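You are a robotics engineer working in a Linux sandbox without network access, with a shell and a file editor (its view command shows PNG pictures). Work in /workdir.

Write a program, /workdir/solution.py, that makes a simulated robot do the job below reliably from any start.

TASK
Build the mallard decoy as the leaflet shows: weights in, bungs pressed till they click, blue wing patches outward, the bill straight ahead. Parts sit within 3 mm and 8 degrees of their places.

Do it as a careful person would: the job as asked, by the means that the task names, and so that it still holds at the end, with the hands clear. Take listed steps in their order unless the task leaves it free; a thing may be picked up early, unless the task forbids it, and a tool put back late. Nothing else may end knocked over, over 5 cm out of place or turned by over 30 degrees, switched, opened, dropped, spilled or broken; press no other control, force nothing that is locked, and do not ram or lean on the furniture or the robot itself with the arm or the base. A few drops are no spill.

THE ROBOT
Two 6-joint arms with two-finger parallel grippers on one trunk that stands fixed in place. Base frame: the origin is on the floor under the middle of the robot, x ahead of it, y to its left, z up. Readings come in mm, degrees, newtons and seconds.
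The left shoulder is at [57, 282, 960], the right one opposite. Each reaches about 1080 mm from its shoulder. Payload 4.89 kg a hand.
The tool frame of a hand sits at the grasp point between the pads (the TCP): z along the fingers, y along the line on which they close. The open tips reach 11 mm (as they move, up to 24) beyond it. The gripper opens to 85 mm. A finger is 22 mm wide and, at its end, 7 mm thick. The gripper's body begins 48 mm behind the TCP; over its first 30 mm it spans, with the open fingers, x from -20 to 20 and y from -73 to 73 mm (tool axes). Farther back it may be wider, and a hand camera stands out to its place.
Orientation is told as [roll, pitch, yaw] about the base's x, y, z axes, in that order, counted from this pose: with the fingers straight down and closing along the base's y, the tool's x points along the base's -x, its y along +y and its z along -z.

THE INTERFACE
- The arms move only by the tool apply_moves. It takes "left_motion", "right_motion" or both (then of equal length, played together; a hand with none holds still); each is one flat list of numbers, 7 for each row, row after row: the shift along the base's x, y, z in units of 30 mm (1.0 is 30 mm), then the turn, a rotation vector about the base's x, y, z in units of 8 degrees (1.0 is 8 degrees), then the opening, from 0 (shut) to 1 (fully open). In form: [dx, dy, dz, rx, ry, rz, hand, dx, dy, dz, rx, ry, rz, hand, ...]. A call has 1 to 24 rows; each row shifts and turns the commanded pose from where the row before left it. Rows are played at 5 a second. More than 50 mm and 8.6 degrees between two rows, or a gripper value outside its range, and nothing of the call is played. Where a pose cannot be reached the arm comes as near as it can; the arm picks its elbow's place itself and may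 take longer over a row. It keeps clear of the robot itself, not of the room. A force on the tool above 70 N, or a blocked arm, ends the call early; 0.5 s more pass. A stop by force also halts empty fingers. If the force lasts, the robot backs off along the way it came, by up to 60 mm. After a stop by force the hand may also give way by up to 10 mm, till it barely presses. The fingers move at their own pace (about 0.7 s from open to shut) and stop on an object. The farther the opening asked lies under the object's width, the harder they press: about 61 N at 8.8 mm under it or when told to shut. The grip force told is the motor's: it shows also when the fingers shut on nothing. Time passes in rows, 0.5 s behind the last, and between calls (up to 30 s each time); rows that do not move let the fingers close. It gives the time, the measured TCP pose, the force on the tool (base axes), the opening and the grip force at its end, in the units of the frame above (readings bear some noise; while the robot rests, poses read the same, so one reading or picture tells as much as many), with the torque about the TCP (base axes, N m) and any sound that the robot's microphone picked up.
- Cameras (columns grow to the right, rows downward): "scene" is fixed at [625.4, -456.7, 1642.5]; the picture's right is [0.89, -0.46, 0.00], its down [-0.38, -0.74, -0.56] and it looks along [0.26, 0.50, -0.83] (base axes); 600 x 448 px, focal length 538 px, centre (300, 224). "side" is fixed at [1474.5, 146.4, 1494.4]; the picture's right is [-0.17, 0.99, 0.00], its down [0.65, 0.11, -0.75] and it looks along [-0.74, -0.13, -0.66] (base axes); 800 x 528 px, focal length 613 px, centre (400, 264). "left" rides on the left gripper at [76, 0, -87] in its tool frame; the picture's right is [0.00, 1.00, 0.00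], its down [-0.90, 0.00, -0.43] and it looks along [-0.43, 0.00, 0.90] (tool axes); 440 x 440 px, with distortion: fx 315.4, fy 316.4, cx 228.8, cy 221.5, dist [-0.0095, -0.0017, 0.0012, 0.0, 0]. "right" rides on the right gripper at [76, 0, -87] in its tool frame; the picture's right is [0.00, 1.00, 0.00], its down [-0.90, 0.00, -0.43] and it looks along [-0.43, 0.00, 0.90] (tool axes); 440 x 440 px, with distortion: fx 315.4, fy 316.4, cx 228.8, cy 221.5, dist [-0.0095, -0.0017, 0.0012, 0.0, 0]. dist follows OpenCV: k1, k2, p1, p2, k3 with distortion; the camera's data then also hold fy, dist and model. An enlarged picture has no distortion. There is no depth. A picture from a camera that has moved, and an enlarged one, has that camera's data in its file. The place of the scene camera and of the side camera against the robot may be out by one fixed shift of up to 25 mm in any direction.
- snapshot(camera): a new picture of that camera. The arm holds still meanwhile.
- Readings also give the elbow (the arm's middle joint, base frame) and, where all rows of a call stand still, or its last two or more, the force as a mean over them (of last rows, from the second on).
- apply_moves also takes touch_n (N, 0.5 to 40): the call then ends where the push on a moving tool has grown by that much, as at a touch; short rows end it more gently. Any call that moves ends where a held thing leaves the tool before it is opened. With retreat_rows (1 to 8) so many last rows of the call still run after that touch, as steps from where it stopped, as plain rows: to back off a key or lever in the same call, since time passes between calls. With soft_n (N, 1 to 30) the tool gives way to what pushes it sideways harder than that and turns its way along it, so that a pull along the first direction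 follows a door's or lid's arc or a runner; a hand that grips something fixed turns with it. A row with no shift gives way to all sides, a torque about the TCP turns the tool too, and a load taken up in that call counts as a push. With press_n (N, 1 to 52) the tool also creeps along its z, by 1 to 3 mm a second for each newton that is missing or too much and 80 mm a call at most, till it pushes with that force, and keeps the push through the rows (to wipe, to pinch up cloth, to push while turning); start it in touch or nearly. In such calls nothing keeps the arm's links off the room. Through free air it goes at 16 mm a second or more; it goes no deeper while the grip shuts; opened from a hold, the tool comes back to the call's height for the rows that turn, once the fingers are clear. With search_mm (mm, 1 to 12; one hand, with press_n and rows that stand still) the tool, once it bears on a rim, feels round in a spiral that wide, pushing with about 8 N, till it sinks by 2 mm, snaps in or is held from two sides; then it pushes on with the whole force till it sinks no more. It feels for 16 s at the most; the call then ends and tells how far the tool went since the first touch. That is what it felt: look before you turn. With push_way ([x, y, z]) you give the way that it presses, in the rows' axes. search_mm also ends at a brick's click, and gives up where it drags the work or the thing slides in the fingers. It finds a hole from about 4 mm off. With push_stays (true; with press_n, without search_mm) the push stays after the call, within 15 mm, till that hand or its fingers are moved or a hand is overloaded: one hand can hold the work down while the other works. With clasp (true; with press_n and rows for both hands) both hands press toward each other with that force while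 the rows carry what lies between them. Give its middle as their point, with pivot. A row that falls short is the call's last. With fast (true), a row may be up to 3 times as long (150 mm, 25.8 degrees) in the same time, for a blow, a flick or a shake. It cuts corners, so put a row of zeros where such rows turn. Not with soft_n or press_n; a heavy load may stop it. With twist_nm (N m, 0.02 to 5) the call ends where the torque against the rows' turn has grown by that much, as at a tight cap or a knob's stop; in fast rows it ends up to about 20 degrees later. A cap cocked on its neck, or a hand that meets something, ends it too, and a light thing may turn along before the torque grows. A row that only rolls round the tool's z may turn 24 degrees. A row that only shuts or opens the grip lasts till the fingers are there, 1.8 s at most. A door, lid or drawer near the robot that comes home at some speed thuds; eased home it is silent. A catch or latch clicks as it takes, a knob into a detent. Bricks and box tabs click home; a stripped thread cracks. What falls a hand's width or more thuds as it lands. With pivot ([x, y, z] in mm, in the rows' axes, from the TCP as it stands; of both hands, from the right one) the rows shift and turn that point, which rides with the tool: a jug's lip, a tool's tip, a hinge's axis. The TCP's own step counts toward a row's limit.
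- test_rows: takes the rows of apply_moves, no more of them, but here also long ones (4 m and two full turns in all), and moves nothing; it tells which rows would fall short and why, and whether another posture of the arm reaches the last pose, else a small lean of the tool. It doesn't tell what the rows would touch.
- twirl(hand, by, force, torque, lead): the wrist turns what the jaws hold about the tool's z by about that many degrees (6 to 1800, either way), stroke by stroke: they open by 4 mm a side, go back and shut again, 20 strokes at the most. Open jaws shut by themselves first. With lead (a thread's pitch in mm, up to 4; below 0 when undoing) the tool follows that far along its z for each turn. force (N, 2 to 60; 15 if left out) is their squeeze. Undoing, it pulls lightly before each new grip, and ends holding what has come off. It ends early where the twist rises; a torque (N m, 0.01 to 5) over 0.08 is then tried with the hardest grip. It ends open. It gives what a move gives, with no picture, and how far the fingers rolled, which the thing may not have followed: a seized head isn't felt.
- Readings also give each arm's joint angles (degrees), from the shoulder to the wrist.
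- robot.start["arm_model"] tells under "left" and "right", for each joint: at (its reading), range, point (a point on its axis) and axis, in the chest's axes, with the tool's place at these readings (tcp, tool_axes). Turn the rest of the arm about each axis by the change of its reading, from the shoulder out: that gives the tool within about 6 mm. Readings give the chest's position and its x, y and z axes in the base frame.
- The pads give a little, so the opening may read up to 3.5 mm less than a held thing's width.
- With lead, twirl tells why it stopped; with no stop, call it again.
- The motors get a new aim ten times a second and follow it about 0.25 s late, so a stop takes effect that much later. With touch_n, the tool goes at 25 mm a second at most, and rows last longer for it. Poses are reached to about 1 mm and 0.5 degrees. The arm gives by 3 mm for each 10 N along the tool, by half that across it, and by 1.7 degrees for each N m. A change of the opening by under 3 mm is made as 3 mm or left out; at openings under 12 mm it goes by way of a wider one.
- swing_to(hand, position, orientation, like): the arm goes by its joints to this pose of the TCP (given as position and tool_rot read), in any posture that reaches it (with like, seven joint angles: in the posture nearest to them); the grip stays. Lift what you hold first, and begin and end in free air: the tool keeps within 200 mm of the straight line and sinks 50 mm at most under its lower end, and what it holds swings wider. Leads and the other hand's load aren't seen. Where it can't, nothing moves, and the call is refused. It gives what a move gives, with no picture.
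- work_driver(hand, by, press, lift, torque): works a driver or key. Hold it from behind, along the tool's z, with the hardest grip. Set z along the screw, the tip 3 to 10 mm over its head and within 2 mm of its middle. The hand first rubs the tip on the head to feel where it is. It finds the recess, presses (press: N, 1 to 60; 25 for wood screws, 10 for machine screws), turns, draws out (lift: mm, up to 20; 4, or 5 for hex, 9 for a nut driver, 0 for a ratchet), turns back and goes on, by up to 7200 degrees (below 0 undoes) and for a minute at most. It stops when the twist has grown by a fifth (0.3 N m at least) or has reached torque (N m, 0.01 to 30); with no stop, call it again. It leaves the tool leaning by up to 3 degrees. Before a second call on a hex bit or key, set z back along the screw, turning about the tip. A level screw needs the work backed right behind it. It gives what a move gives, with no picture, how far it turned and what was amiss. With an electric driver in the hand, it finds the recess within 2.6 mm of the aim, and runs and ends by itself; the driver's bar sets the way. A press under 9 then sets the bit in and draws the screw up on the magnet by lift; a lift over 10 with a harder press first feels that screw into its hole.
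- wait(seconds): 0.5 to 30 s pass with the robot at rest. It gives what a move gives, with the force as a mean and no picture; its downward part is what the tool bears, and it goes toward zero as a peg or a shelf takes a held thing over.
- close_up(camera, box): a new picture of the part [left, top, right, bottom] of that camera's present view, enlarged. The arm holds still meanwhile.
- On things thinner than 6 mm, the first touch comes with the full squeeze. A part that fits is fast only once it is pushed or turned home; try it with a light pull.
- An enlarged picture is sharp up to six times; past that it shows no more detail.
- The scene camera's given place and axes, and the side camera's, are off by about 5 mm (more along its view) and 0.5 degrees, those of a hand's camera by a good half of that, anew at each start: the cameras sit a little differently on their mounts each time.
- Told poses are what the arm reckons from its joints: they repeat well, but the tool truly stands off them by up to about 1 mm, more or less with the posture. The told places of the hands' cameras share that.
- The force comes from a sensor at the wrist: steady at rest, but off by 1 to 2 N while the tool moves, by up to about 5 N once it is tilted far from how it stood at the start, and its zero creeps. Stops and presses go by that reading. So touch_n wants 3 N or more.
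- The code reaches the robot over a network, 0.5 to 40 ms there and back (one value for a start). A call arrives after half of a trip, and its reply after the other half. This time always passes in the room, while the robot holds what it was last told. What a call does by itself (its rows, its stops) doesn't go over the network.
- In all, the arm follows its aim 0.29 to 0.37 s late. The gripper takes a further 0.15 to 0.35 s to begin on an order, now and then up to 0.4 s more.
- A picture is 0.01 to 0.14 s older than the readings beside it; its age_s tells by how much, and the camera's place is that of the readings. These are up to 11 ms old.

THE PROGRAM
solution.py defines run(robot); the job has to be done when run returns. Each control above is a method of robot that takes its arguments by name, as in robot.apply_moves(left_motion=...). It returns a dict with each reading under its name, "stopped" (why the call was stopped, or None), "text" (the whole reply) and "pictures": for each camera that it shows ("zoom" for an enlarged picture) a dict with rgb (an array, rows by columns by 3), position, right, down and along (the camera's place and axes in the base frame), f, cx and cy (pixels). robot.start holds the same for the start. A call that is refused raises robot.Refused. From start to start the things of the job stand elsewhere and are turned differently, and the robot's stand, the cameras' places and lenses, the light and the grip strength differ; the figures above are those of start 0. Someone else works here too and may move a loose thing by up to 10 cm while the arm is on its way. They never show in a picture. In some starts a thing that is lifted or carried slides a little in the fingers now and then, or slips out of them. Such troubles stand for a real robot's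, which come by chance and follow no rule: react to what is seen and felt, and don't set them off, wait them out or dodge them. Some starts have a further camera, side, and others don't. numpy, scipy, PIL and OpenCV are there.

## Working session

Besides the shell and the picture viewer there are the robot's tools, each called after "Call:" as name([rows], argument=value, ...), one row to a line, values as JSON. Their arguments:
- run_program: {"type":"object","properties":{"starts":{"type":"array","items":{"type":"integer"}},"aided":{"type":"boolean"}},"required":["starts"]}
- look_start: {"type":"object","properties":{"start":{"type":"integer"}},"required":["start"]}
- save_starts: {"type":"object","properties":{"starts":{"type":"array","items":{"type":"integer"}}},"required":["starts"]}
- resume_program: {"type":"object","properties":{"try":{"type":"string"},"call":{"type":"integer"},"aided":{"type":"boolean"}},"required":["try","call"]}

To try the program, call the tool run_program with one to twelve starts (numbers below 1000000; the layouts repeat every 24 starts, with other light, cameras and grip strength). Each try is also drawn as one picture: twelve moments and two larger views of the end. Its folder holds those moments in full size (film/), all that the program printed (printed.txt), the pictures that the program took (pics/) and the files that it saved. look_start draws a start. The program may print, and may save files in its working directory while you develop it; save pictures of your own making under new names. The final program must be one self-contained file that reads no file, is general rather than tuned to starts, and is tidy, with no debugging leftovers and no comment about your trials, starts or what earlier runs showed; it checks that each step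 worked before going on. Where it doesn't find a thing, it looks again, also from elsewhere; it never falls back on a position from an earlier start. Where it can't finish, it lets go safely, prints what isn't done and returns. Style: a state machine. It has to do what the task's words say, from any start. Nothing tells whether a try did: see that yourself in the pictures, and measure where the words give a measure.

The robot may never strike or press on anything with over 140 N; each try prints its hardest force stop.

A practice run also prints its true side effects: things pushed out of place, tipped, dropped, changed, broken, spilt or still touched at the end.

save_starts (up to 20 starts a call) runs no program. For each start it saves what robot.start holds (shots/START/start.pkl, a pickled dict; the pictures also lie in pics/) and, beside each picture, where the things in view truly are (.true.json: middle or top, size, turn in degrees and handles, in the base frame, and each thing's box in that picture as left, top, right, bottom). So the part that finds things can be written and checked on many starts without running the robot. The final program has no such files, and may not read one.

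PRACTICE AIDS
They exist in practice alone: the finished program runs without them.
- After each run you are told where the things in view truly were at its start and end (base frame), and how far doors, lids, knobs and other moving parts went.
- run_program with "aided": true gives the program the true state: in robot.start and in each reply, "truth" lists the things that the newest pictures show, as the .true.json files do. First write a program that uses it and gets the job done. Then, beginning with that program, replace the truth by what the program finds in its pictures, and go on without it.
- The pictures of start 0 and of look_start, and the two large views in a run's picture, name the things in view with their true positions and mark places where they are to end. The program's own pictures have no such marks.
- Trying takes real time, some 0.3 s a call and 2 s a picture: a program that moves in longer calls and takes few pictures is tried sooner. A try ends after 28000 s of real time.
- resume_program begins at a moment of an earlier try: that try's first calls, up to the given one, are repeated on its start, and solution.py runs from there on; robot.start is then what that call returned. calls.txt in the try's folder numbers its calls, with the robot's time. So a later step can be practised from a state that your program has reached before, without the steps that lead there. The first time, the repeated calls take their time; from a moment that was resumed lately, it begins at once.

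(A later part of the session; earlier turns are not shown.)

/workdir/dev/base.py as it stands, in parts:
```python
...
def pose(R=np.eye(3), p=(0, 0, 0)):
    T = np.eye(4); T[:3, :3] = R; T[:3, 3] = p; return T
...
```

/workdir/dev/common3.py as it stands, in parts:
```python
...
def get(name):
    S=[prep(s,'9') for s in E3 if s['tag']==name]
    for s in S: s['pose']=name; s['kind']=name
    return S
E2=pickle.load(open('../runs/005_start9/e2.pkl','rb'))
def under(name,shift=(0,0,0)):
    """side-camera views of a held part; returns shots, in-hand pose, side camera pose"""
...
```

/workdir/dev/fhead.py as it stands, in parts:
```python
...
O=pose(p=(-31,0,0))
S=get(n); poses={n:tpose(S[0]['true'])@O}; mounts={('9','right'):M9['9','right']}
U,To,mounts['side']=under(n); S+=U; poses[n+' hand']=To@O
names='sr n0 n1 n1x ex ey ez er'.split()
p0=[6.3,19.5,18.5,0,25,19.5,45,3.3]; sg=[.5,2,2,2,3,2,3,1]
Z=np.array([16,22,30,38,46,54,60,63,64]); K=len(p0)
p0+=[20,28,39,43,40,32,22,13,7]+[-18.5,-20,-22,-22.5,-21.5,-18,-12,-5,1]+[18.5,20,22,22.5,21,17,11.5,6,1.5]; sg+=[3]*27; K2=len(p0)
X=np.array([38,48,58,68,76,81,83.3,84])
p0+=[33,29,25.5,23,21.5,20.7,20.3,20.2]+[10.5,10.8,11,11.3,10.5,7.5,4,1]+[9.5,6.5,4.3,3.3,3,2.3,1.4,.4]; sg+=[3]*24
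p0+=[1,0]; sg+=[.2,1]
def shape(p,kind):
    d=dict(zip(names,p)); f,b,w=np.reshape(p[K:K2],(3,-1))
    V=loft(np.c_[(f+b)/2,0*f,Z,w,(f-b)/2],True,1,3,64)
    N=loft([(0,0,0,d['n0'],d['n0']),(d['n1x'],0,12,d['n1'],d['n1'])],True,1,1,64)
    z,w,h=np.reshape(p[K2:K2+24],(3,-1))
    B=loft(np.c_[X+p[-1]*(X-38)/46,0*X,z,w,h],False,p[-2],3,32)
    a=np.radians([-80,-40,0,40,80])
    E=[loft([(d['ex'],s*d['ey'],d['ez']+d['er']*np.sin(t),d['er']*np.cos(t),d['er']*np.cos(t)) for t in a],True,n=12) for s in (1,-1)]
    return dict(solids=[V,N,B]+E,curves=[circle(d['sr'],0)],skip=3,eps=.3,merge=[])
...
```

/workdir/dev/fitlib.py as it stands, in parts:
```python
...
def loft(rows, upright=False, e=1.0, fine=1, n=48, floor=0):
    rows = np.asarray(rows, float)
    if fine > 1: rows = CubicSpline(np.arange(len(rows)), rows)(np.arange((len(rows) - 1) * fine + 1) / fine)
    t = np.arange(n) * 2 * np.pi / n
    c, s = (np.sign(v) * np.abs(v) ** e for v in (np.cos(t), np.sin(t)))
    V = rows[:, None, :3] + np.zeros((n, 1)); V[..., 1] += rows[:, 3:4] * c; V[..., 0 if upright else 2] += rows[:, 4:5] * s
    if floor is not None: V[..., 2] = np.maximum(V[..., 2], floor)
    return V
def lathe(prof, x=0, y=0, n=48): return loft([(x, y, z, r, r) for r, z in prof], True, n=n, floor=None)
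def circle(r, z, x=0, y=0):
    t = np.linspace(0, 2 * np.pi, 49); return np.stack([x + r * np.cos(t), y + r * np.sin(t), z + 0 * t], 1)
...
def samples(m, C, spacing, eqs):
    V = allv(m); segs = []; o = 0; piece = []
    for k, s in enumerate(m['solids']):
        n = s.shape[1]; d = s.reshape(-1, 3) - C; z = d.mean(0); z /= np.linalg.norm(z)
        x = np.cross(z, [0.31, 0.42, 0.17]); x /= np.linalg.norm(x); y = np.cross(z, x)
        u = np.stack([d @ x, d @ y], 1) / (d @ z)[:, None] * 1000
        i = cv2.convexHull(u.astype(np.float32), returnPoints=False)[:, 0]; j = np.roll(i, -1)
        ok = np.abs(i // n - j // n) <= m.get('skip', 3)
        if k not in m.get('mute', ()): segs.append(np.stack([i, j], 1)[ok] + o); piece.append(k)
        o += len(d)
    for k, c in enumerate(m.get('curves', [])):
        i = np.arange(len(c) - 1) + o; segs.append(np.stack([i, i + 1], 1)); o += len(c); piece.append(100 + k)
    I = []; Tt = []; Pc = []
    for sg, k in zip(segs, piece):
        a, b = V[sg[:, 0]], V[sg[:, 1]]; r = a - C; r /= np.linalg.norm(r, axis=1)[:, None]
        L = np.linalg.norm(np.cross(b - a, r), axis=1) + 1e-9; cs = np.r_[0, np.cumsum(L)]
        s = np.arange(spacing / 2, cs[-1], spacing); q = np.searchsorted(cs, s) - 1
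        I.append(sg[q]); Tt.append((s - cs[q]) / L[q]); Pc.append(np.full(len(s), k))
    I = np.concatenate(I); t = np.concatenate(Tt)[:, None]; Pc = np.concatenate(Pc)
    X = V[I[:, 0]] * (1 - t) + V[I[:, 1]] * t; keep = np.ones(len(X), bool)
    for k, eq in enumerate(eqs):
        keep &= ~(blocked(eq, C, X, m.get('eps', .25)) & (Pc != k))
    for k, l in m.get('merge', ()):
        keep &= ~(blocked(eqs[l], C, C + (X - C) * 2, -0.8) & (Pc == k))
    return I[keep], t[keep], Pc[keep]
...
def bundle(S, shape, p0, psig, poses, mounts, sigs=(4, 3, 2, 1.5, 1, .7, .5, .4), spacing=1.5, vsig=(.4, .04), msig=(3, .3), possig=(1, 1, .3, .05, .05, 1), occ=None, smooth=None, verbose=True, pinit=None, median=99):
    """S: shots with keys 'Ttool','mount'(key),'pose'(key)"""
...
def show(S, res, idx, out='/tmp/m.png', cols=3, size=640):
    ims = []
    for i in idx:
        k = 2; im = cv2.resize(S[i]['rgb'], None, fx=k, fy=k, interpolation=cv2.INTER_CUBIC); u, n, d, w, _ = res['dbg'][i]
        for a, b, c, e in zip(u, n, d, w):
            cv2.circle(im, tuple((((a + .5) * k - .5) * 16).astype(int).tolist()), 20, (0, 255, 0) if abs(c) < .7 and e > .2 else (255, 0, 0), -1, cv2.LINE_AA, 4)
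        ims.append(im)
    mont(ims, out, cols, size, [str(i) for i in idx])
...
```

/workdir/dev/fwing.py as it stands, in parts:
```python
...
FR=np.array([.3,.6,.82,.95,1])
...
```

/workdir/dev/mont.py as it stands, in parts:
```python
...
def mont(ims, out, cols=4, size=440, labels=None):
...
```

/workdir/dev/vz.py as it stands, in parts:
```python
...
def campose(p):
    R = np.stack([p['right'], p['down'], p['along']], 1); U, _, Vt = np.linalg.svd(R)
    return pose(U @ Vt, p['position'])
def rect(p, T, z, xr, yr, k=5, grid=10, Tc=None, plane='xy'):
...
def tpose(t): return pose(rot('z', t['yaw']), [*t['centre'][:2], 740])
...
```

View /tmp/m.png

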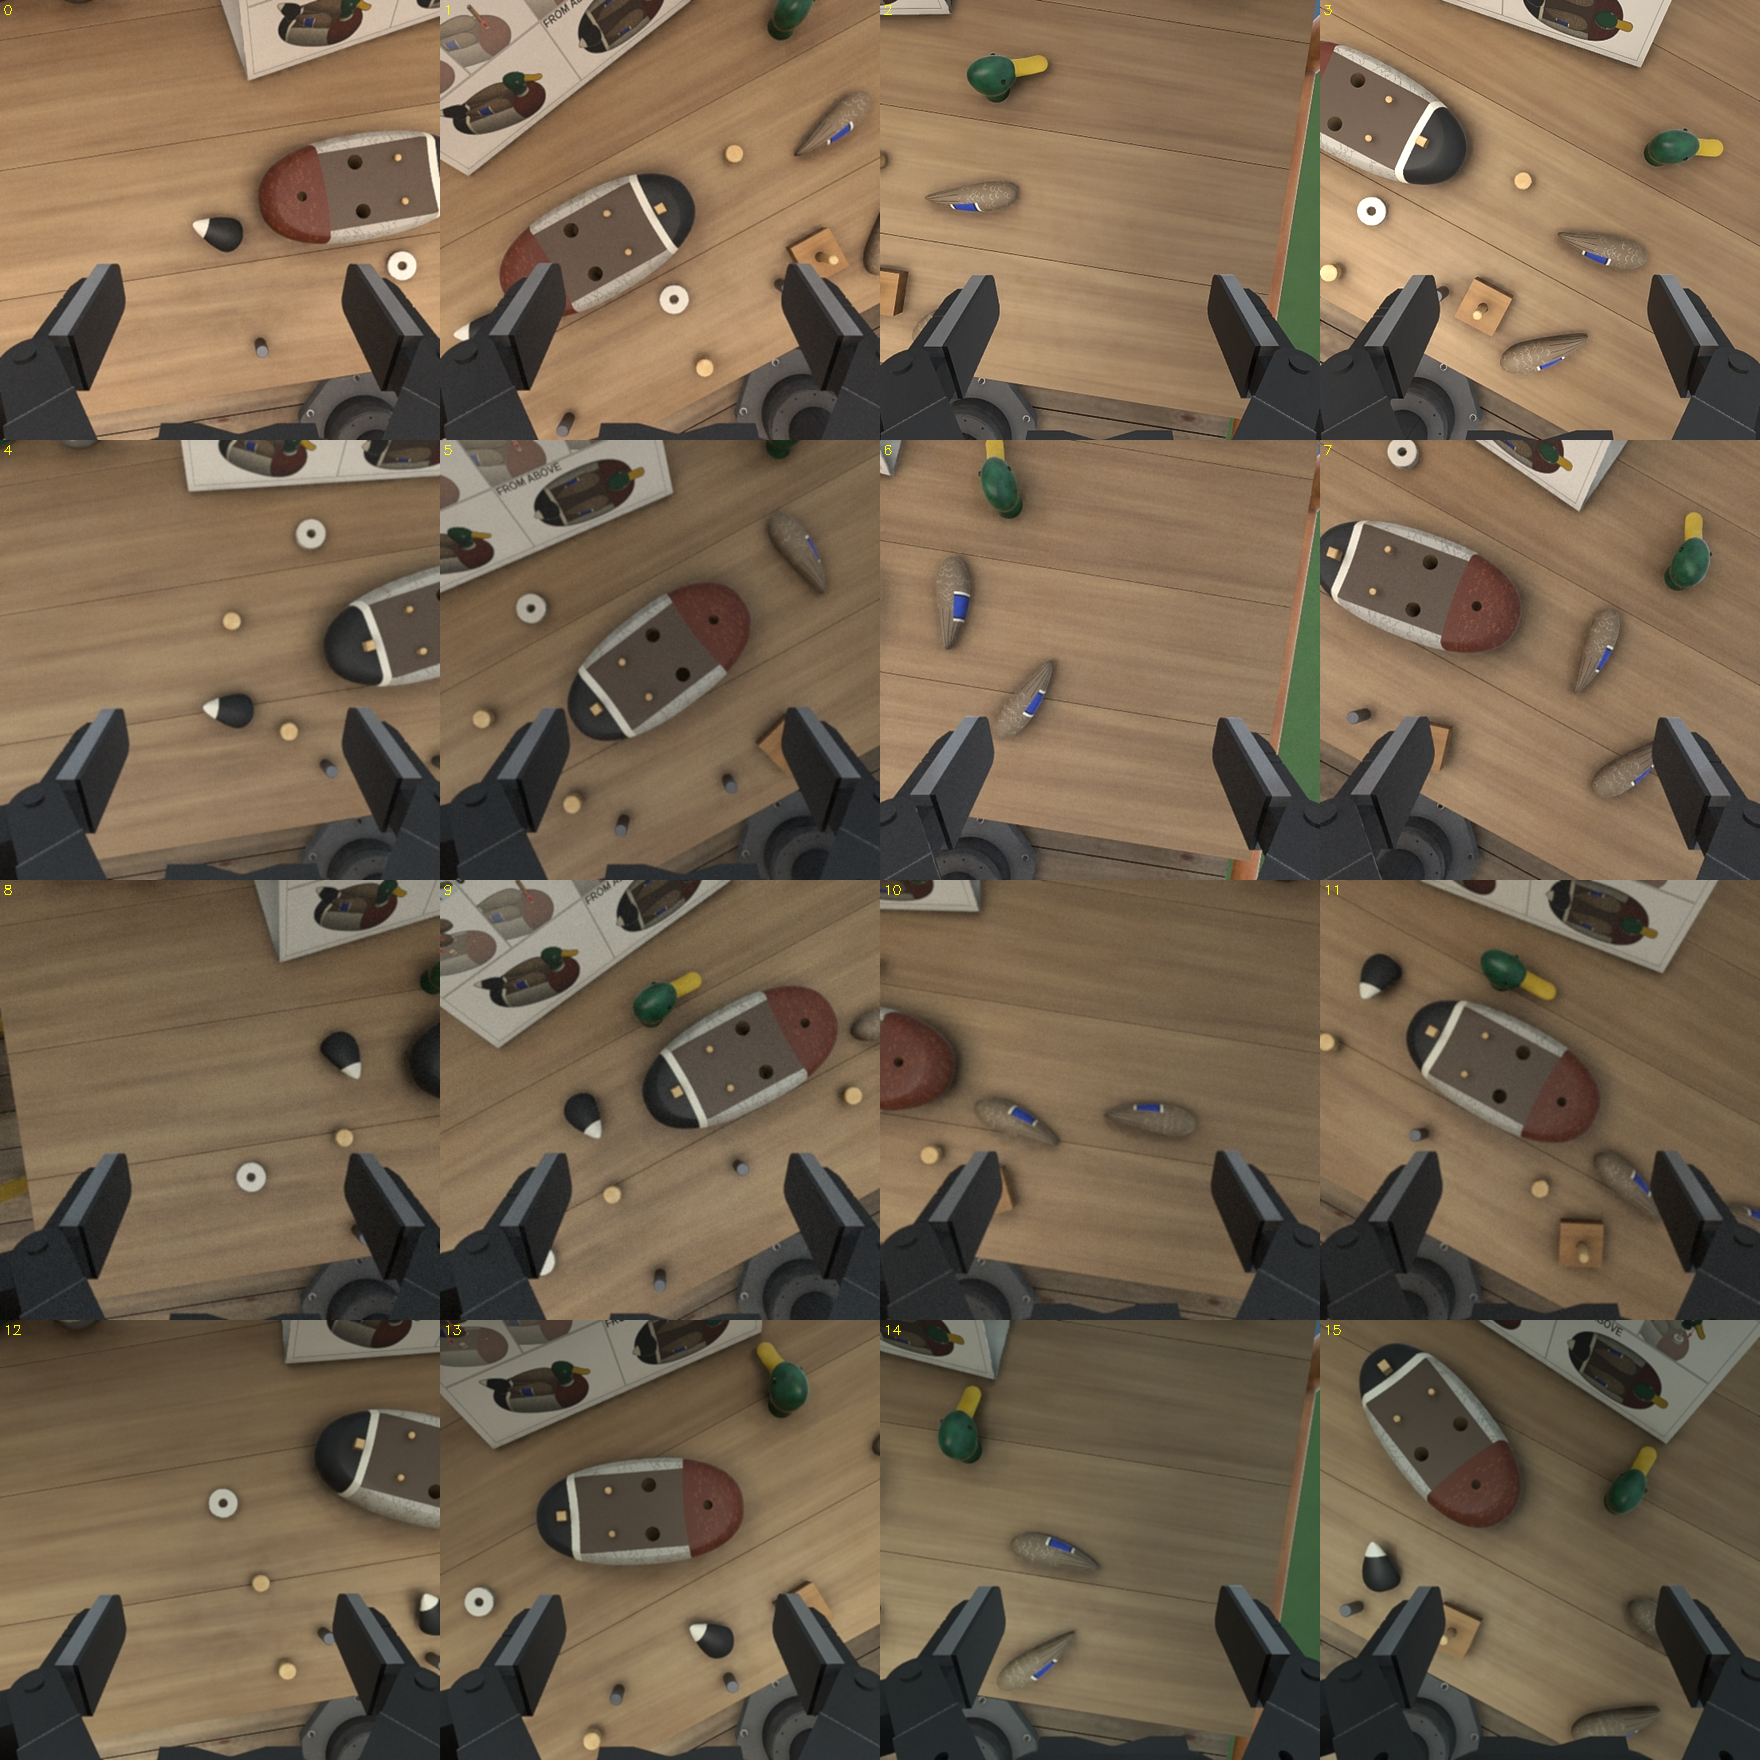

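View /tmp/m2.png

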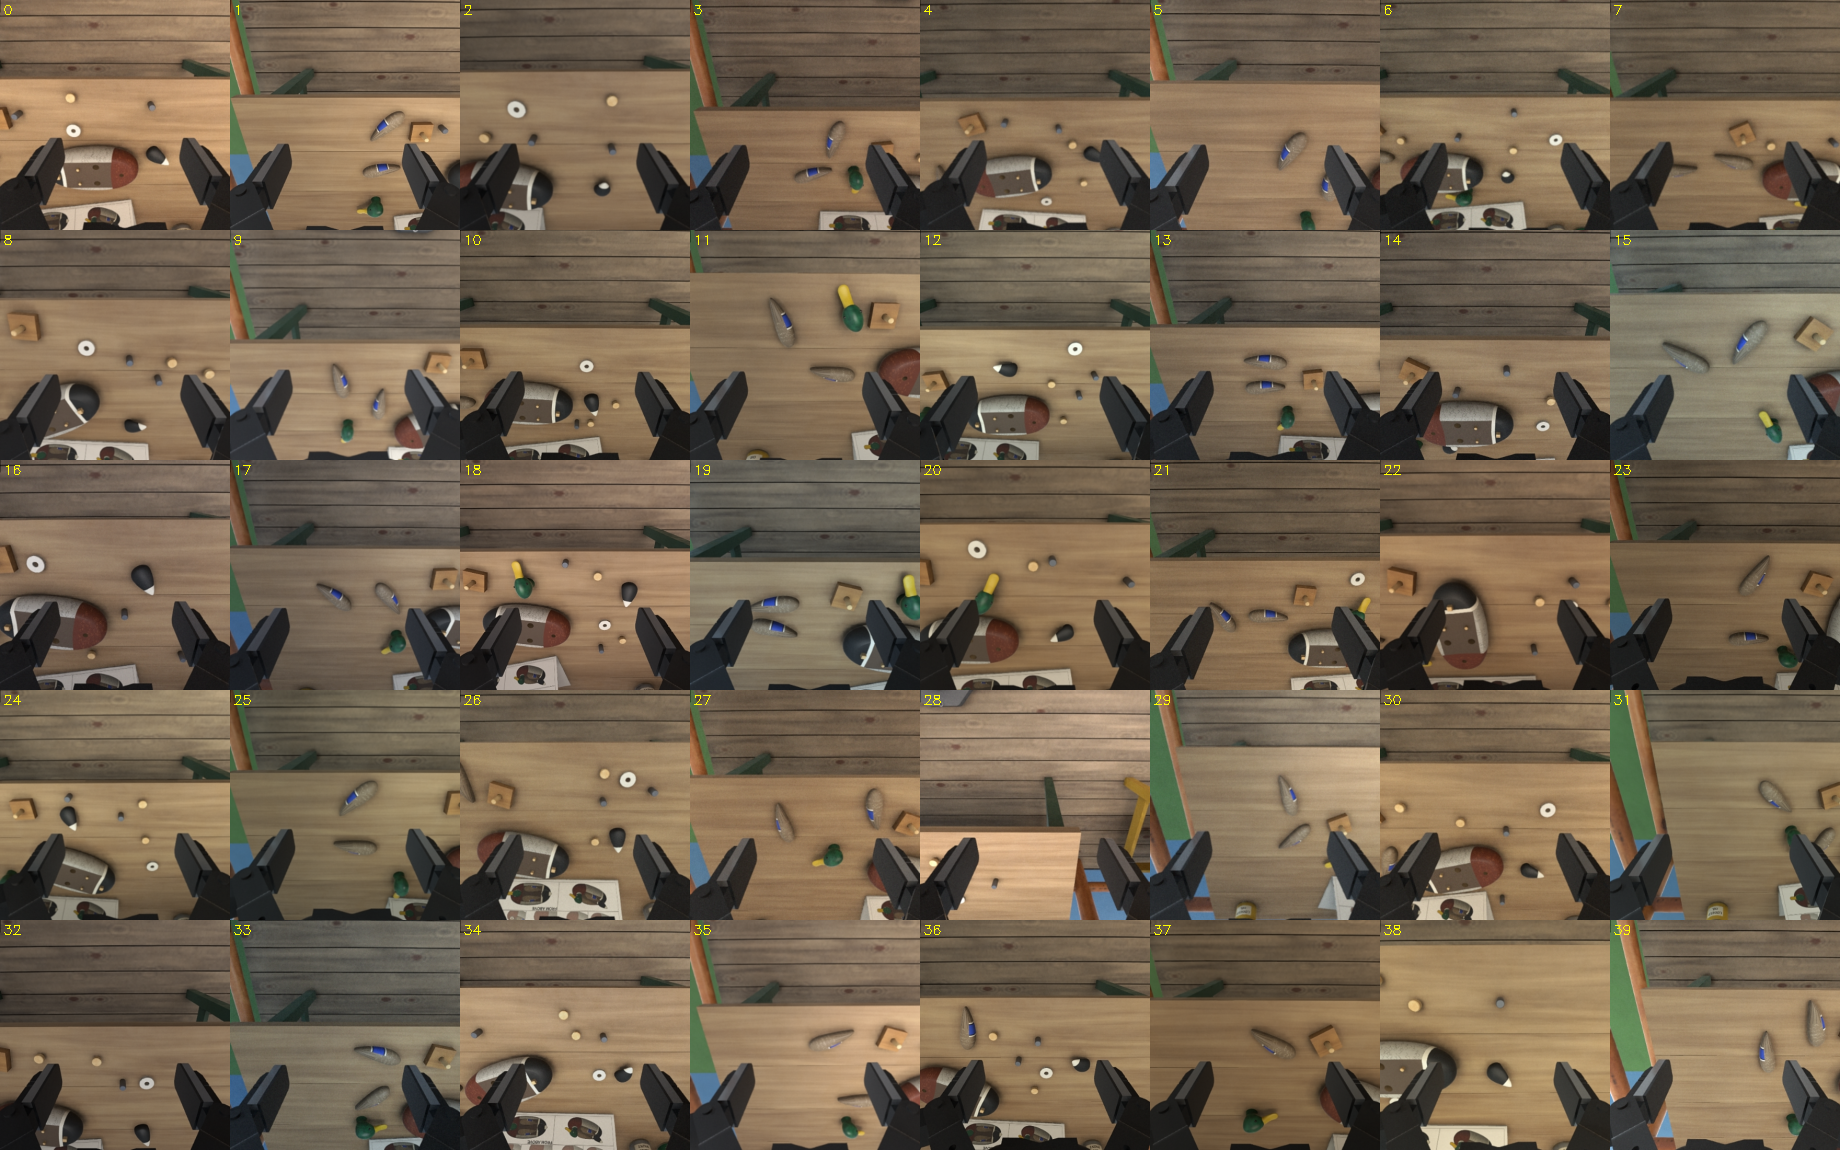

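```bash
cd /workdir/dev; python3 - <<'E'
s=open('fitlib.py').read()
a=s.index("        n = s.shape[1]; d = s.reshape(-1, 3) - C"); b=s.index("    for k, c in enumerate(m.get('curves', [])):")
s=s[:a]+'''        R, n = s.shape[:2]
        G = np.concatenate([s[:1] * 0 + s[0].mean(0), s, s[:1] * 0 + s[-1].mean(0)]); H = np.roll(G, -1, 1)
        f = (np.cross(H[1:] - G[:-1], G[1:] - H[:-1]) * (C - (G[1:] + G[:-1] + H[1:] + H[:-1]) / 4)).sum(-1) > 0
        i, j = np.nonzero(f[1:] != f[:-1]); A = np.c_[i * n + j, i * n + (j + 1) % n]
        i, j = np.nonzero((f != np.roll(f, 1, 1))[1:-1]); B = np.c_[i * n + j, (i + 1) * n + j]
        segs.append(np.r_[A, B] + o); piece.append(k); o += R * n
'''+s[b:]
open('fitlib.py','w').write(s)
s=open('fhead.py').read()
s=s.replace("N=loft([(0,0,0,d['n0'],d['n0']),(d['n1x'],0,12,d['n1'],d['n1'])],True,1,1,64)","N=loft([(0,0,0,d['n0'],d['n0']),(0,0,d['n1x']+10,d['n1'],d['n1']),(0,0,22,17,17)],True,1,1,64)")
s=s.replace("p0=[6.3,19.5,18.5,0,25,19.5,45,3.3]","p0=[6.4,19.5,18,0,20,17.7,46,3.5]")
s=s.replace("Z=np.array([16,22,30,38,46,54,60,63,64])","Z=np.array([10,17,25,33,42,51,58,62,63.7])")
s=s.replace("[20,28,39,43,40,32,22,13,7]+[-18.5,-20,-22,-22.5,-21.5,-18,-12,-5,1]+[18.5,20,22,22.5,21,17,11.5,6,1.5]","[16,22,34,40,40.5,35,26,16,8]+[-16,-19,-21.4,-22.8,-23,-21,-15.5,-8,-1]+[16,18.5,21.2,22.2,21.3,18,12.8,7,2]")
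s=s.replace("X=np.array([38,48,58,68,76,81,83.3,84])","X=np.array([36,47,58,68,75,80,82.3,83])").replace("[33,29,25.5,23,21.5,20.7,20.3,20.2]","[34.5,30,26.3,24.4,23.2,22.6,22.2,22.2]")
s=s.replace("poses={n:tpose(S[0]['true'])@O}","poses={n:tpose(S[0]['true'])@O@pose(p=(1.2,.9,0))}")
open('fhead.py','w').write(s)
E
python3 fhead.py | tail -18
cat > fround.py <<'E'
from common3 import *
def run(n,h,p0,sg,shape,idx,out,dz=0,und=False):
    S=get(n); poses={n:tpose(S[0]['true'])@pose(p=(0,0,dz))}; mounts={('9',h):M9['9',h]}
    if und:
        U,To,mounts['side']=under(n); S+=U; poses[n+' hand']=To@pose(p=(0,0,dz))
    r=bundle(S,shape,p0,np.zeros(len(p0)),poses,mounts,spacing=.6,possig={None:(1,1,.5,.03,.03,.01),n+' hand':(2,2,2,1,1,.01)},msig={None:(.1,.03),'side':(5,.3)},vsig=(.2,.04),sigs=(3,2,2,1.5,1,.7),verbose=False)
    r=bundle(S,shape,p0,sg,r['poses'],r['mounts'],spacing=.6,possig={None:(1,1,.5,.03,.03,.01),n+' hand':(2,2,2,1,1,.01)},msig={None:(.1,.03),'side':(5,.3)},vsig=(.2,.04),sigs=(.7,.5,.5,.4,.3,.2,.2),verbose=False)
    print(n,r['p'],r['psd'],np.linalg.inv(poses[n])@r['poses'][n][:,3]); show(S,r,idx,out,cols=6,size=320)
    return cv2.imread(out)
I=[]
I.append(run('ballast weight','left',[9,1,30],[.5,.5,.01],lambda p,k:dict(solids=[lathe([(p[0]-p[1],0),(p[0],p[1]),(p[0],p[2]-p[1]),(p[0]-p[1],p[2])])],curves=[circle(p[0]-p[1],p[2])],eps=.1),range(6),'/tmp/r.png'))
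I.append(run('wooden bung','left',[12,1.3,9,9,1,19],[.5,.5,1,.5,.5,.01],lambda p,k:dict(solids=[lathe([(p[0],p[2]),(p[0],p[5]-p[1]),(p[0]-p[1],p[5])]),lathe([(p[3]-p[4],0),(p[3],p[4]),(p[3],p[2]+1)])],curves=[circle(p[0]-p[1],p[5]),circle(p[0],p[5]-p[1])],eps=.1),[0,1,2,10,13,15],'/tmp/r.png',und=True))
I.append(run('neck ring','left',[20.5,1,9,6.5,.5],[.5,.5,.01,.5,.5],lambda p,k:dict(solids=[lathe([(p[0]-p[1],0),(p[0],p[1]),(p[0],p[2]-p[1]),(p[0]-p[1],p[2])])],curves=[circle(p[0]-p[1],p[2]),circle(p[3],p[2])],eps=.1),range(6),'/tmp/r.png'))
I.append(run('neck dowel','right',[6,1.3,50],[.5,.5,.01],lambda p,k:dict(solids=[lathe([(p[0]-p[1],0),(p[0],p[1]),(p[0],p[2]-p[1]),(p[0]-p[1],p[2])])],curves=[circle(p[0]-p[1],p[2])],eps=.1),[0,1,2,10,13,15],'/tmp/r.png',6,True))
cv2.imwrite('/tmp/m2.png',np.vstack(I))
E
python3 fround.py
```

```text
sig 1 n 6594 med 0.056 inl 0.86
sig 0.7 n 6597 med 0.052 inl 0.86
sig 0.5 n 6593 med 0.049 inl 0.87
sig 0.4 n 6598 med 0.048 inl 0.88
sig 0.3 n 6587 med 0.048 inl 0.88
sig 0.3 n 6600 med 0.048 inl 0.88
{'sr': (6.39, 0.03), 'n0': (19.48, 0.02), 'n1': (18.11, 0.19), 'n1x': (-0.32, 1.59), 'ex': (20.0, 0.06), 'ey': (17.7, 0.1), 'ez': (45.93, 0.09), 'er': (3.46, 0.07)}
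[[ 13.48  23.31  34.18  40.2   40.39  35.2   25.86  16.4    7.62]
 [-15.09 -17.6  -21.4  -22.88 -22.92 -20.95 -15.87  -8.37   0.09]
 [ 15.06  17.86  21.38  22.2   21.3   17.97  12.97   7.02   0.14]]
[[34.17 30.86 26.6  24.33 23.18 22.52 22.15 22.12]
 [11.27 11.09 11.5  11.74 11.2   7.94  4.38  1.67]
 [10.47  8.07  5.02  3.86  3.3   3.09  2.08  0.64]] [ 1.   -0.06]
[[ 0.08  0.04 -0.26  0.   -0.    0.17]
 [ 0.23  0.82 -0.7   0.31  0.26  0.07]]
[[-0.05  0.05  0.01 -0.   -0.01 -0.01]
 [ 0.89  0.65  0.32 -0.   -0.03  0.22]]
[0.12 0.11 0.1  0.01 0.01 0.01]
ballast weight [ 8.78  1.2  30.  ] [0.01 0.02 0.01] [-0.24 -0.25 -0.16  1.  ]
wooden bung [11.98  1.51  8.94  9.13  1.17 19.  ] [0.01 0.01 0.03 0.05 0.08 0.01] [ 0.22  0.23 -0.06  1.  ]
neck ring [20.5   1.02  9.    6.41  0.5 ] [0.02 0.02 0.01 0.03 0.5 ] [-0.14 -0.34 -0.05  1.  ]
neck dowel [ 6.02  1.42 50.  ] [0.01 0.02 0.01] [ 1.78  0.1  -0.16  1.  ]
```

View /tmp/m2.png

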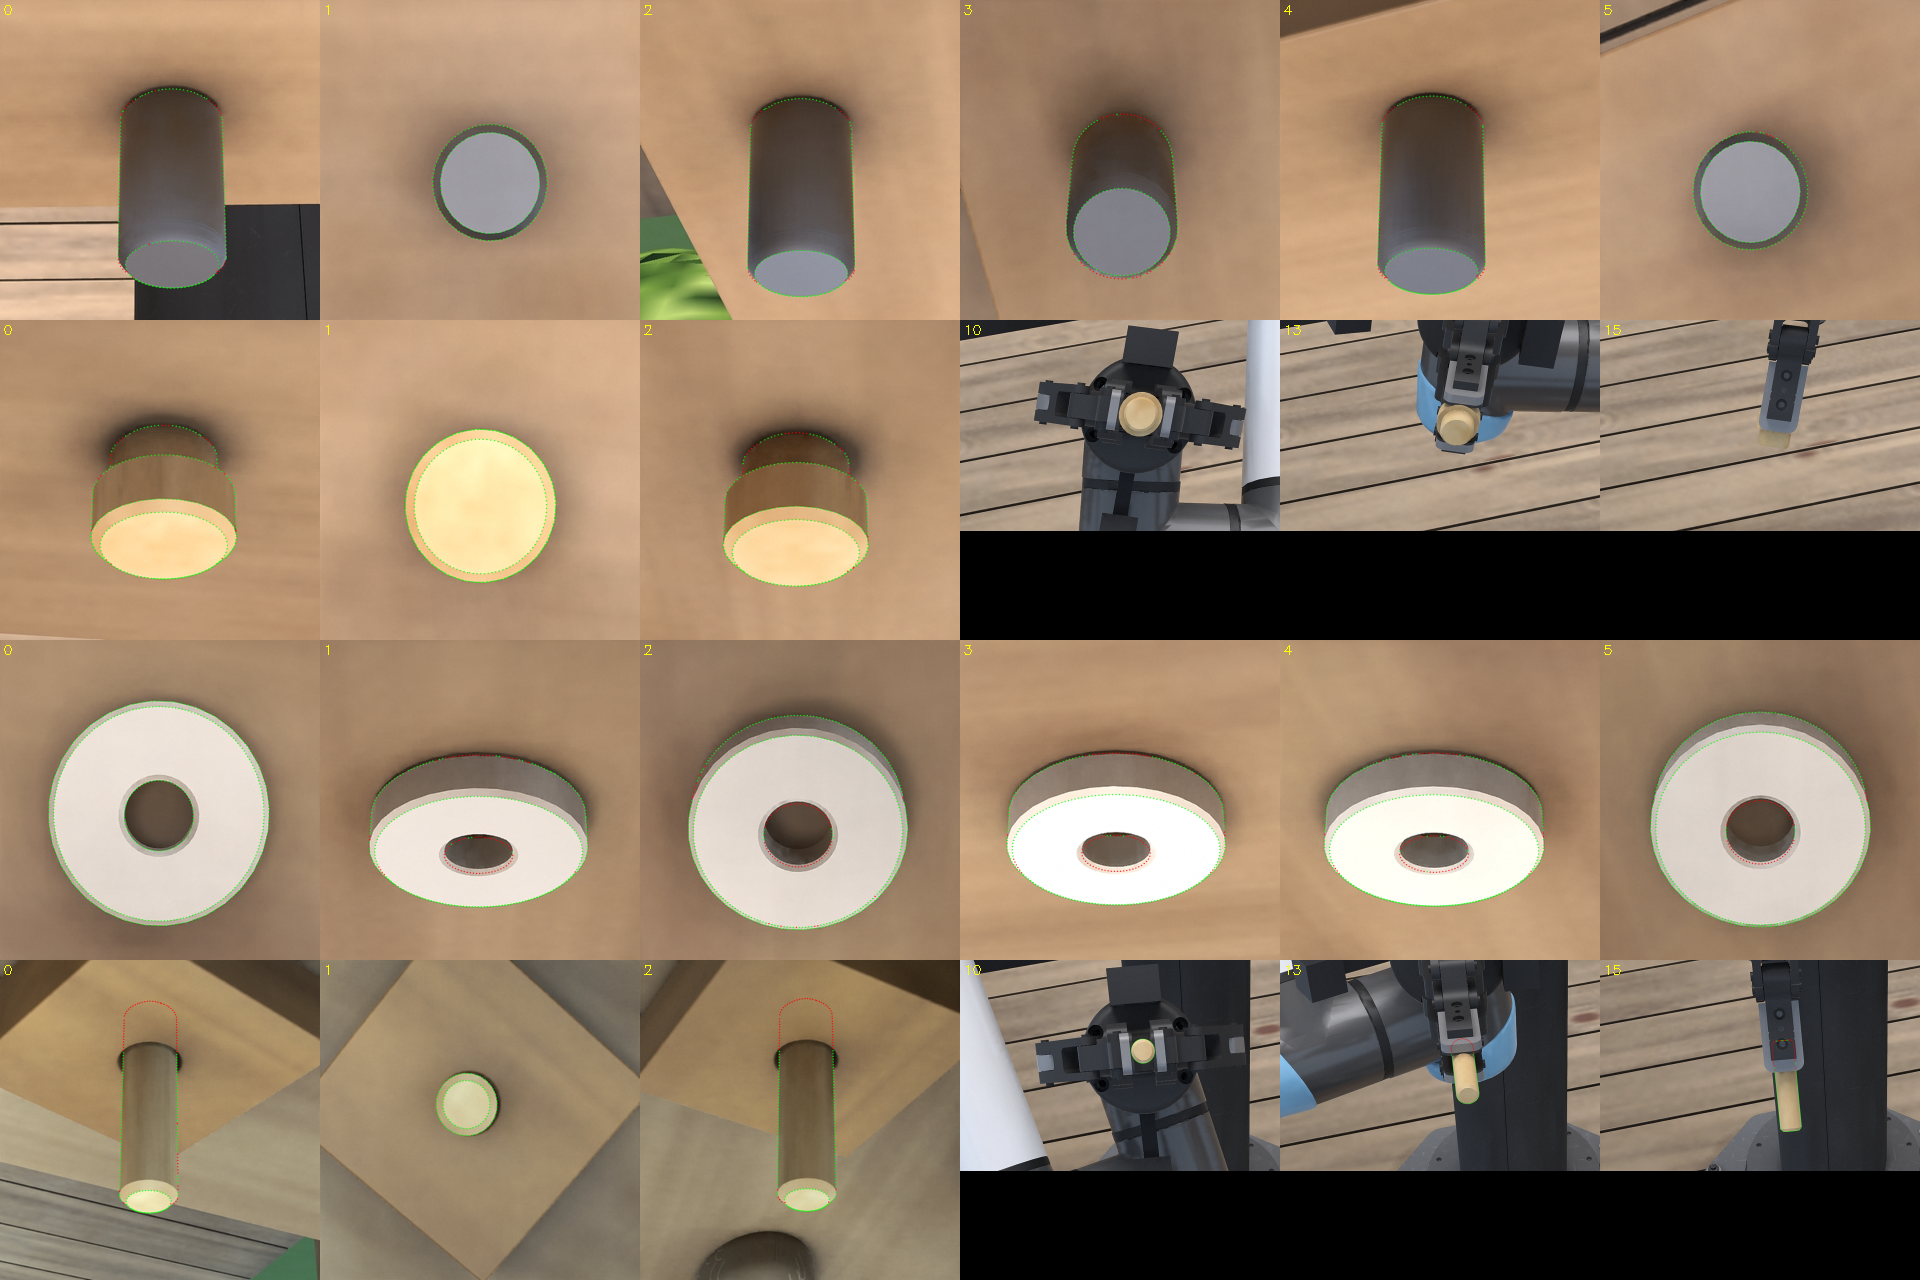

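```bash
cd /workdir/dev; python3 - <<'E'
from fwing import *
np.set_printoptions(precision=3)
r=pickle.load(open('wing.res','rb')); print({k:round(float(v),3) for k,v in zip(names,r['p'])}); print(r['p'][K:].reshape(4,5)); d=dict(zip(names,r['p'])); print(d['zw']+FR*(d['top']-d['zw']))
s=pickle.load(open('../shots/0/start.pkl','rb')); print(s.keys()); print(s['arm_model']['left']); print(s['pictures']['left'].keys(), s['pictures']['left']['right'])
ims=[]
def side(s,h,plane):
    Tc=campose(s)@pose(p=(-12.7,7,0)); return rect(s,s['tcp'][h],0,(-90,90),(-130,40),k=4,Tc=Tc,plane=plane)
U=[s for s in E2 if s['tag']=='left wing under']; D=[s for s in E2 if s['tag']=='neck dowel under']
mont([side(U[4],'right','yz'),side(U[5],'right','xz'),side(D[4],'right','yz')],'/tmp/m.png',3,660)
E
```

```text
{'x0': -0.0, 'L': 64.986, 'c0': -0.63, 'c1': 4.07, 'c2': -4.318, 'c3': 1.0, 'w0': 18.964, 'w1': 8.156, 'w2': 1.505, 'w3': 0.852, 'w4': -2.294, 'zw': 8.845, 'top': 26.755, 'a0': -26.191, 'a1': -22.921, 'a2': -22.92, 'rx': 26.924, 'b0': 9.569, 'b1': 9.57, 'b2': 13.064, 'ry': 0.355, 'py': 8.627, 'ps': 0.094, 'sx0': 0.989, 'sy0': 0.983, 'rr': 12.478, 'hr': 4.472, 'hd': -0.09}
[[ 0.971  0.842  0.646  0.419  0.229]
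 [ 0.965  0.839  0.63   0.408  0.1  ]
 [ 0.572  4.148  9.243 14.214 13.226]
 [ 0.035  0.099  0.093  0.002  0.295]]
[14.218 19.591 23.531 25.859 26.755]
dict_keys(['stopped', 'text', 'time_s', 'left_position', 'left_tool_rot', 'left_ft_force', 'left_ft_torque', 'left_grip_width', 'left_gripper_force', 'left_joint angles', 'left_elbow', 'right_position', 'right_tool_rot', 'right_ft_force', 'right_ft_torque', 'right_grip_width', 'right_gripper_force', 'right_joint angles', 'right_elbow', 'chest position', 'chest axes', 'pictures', 'arm_model'])
{'at': [1.36, 5.85, 0.0, 94.82, 100.73, 89.98, 1.4], 'range': [[-170.0, 170.0], [-95.0, 112.0], [0.0, 0.0], [2.0, 164.0], [-66.0, 273.0], [-170.0, 170.0], [-175.0, 175.0]], 'point': [[60.0, 420.0, 0.0], [56.7, 282.0, 0.0], [56.7, 282.0, 0.0], [103.2, 412.0, 422.8], [488.3, 402.8, 350.2], [485.3, 275.8, 350.2], [585.3, 273.4, 250.3]], 'axis': [[0.0, 0.0, -1.0], [0.0238, 0.9997, 0.0], [0.0, 0.0, 0.0], [0.0238, 0.9997, 0.0], [-0.0238, -0.9997, 0.0], [0.9997, -0.0238, 0.0011], [-0.0011, 0.0003, 1.0]], 'slides': [False, False, False, False, False, False, False], 'tcp': [585.5, 273.4, 108.3], 'tool_axes': [[-1.0, -0.0006, -0.0011], [-0.0006, 1.0, -0.0003], [0.0011, -0.0003, -1.0]]}
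dict_keys(['position', 'right', 'down', 'along', 'f', 'cx', 'cy', 'fy', 'dist', 'model', 'age_s', 'rgb']) [-0.     1.     0.001]
```

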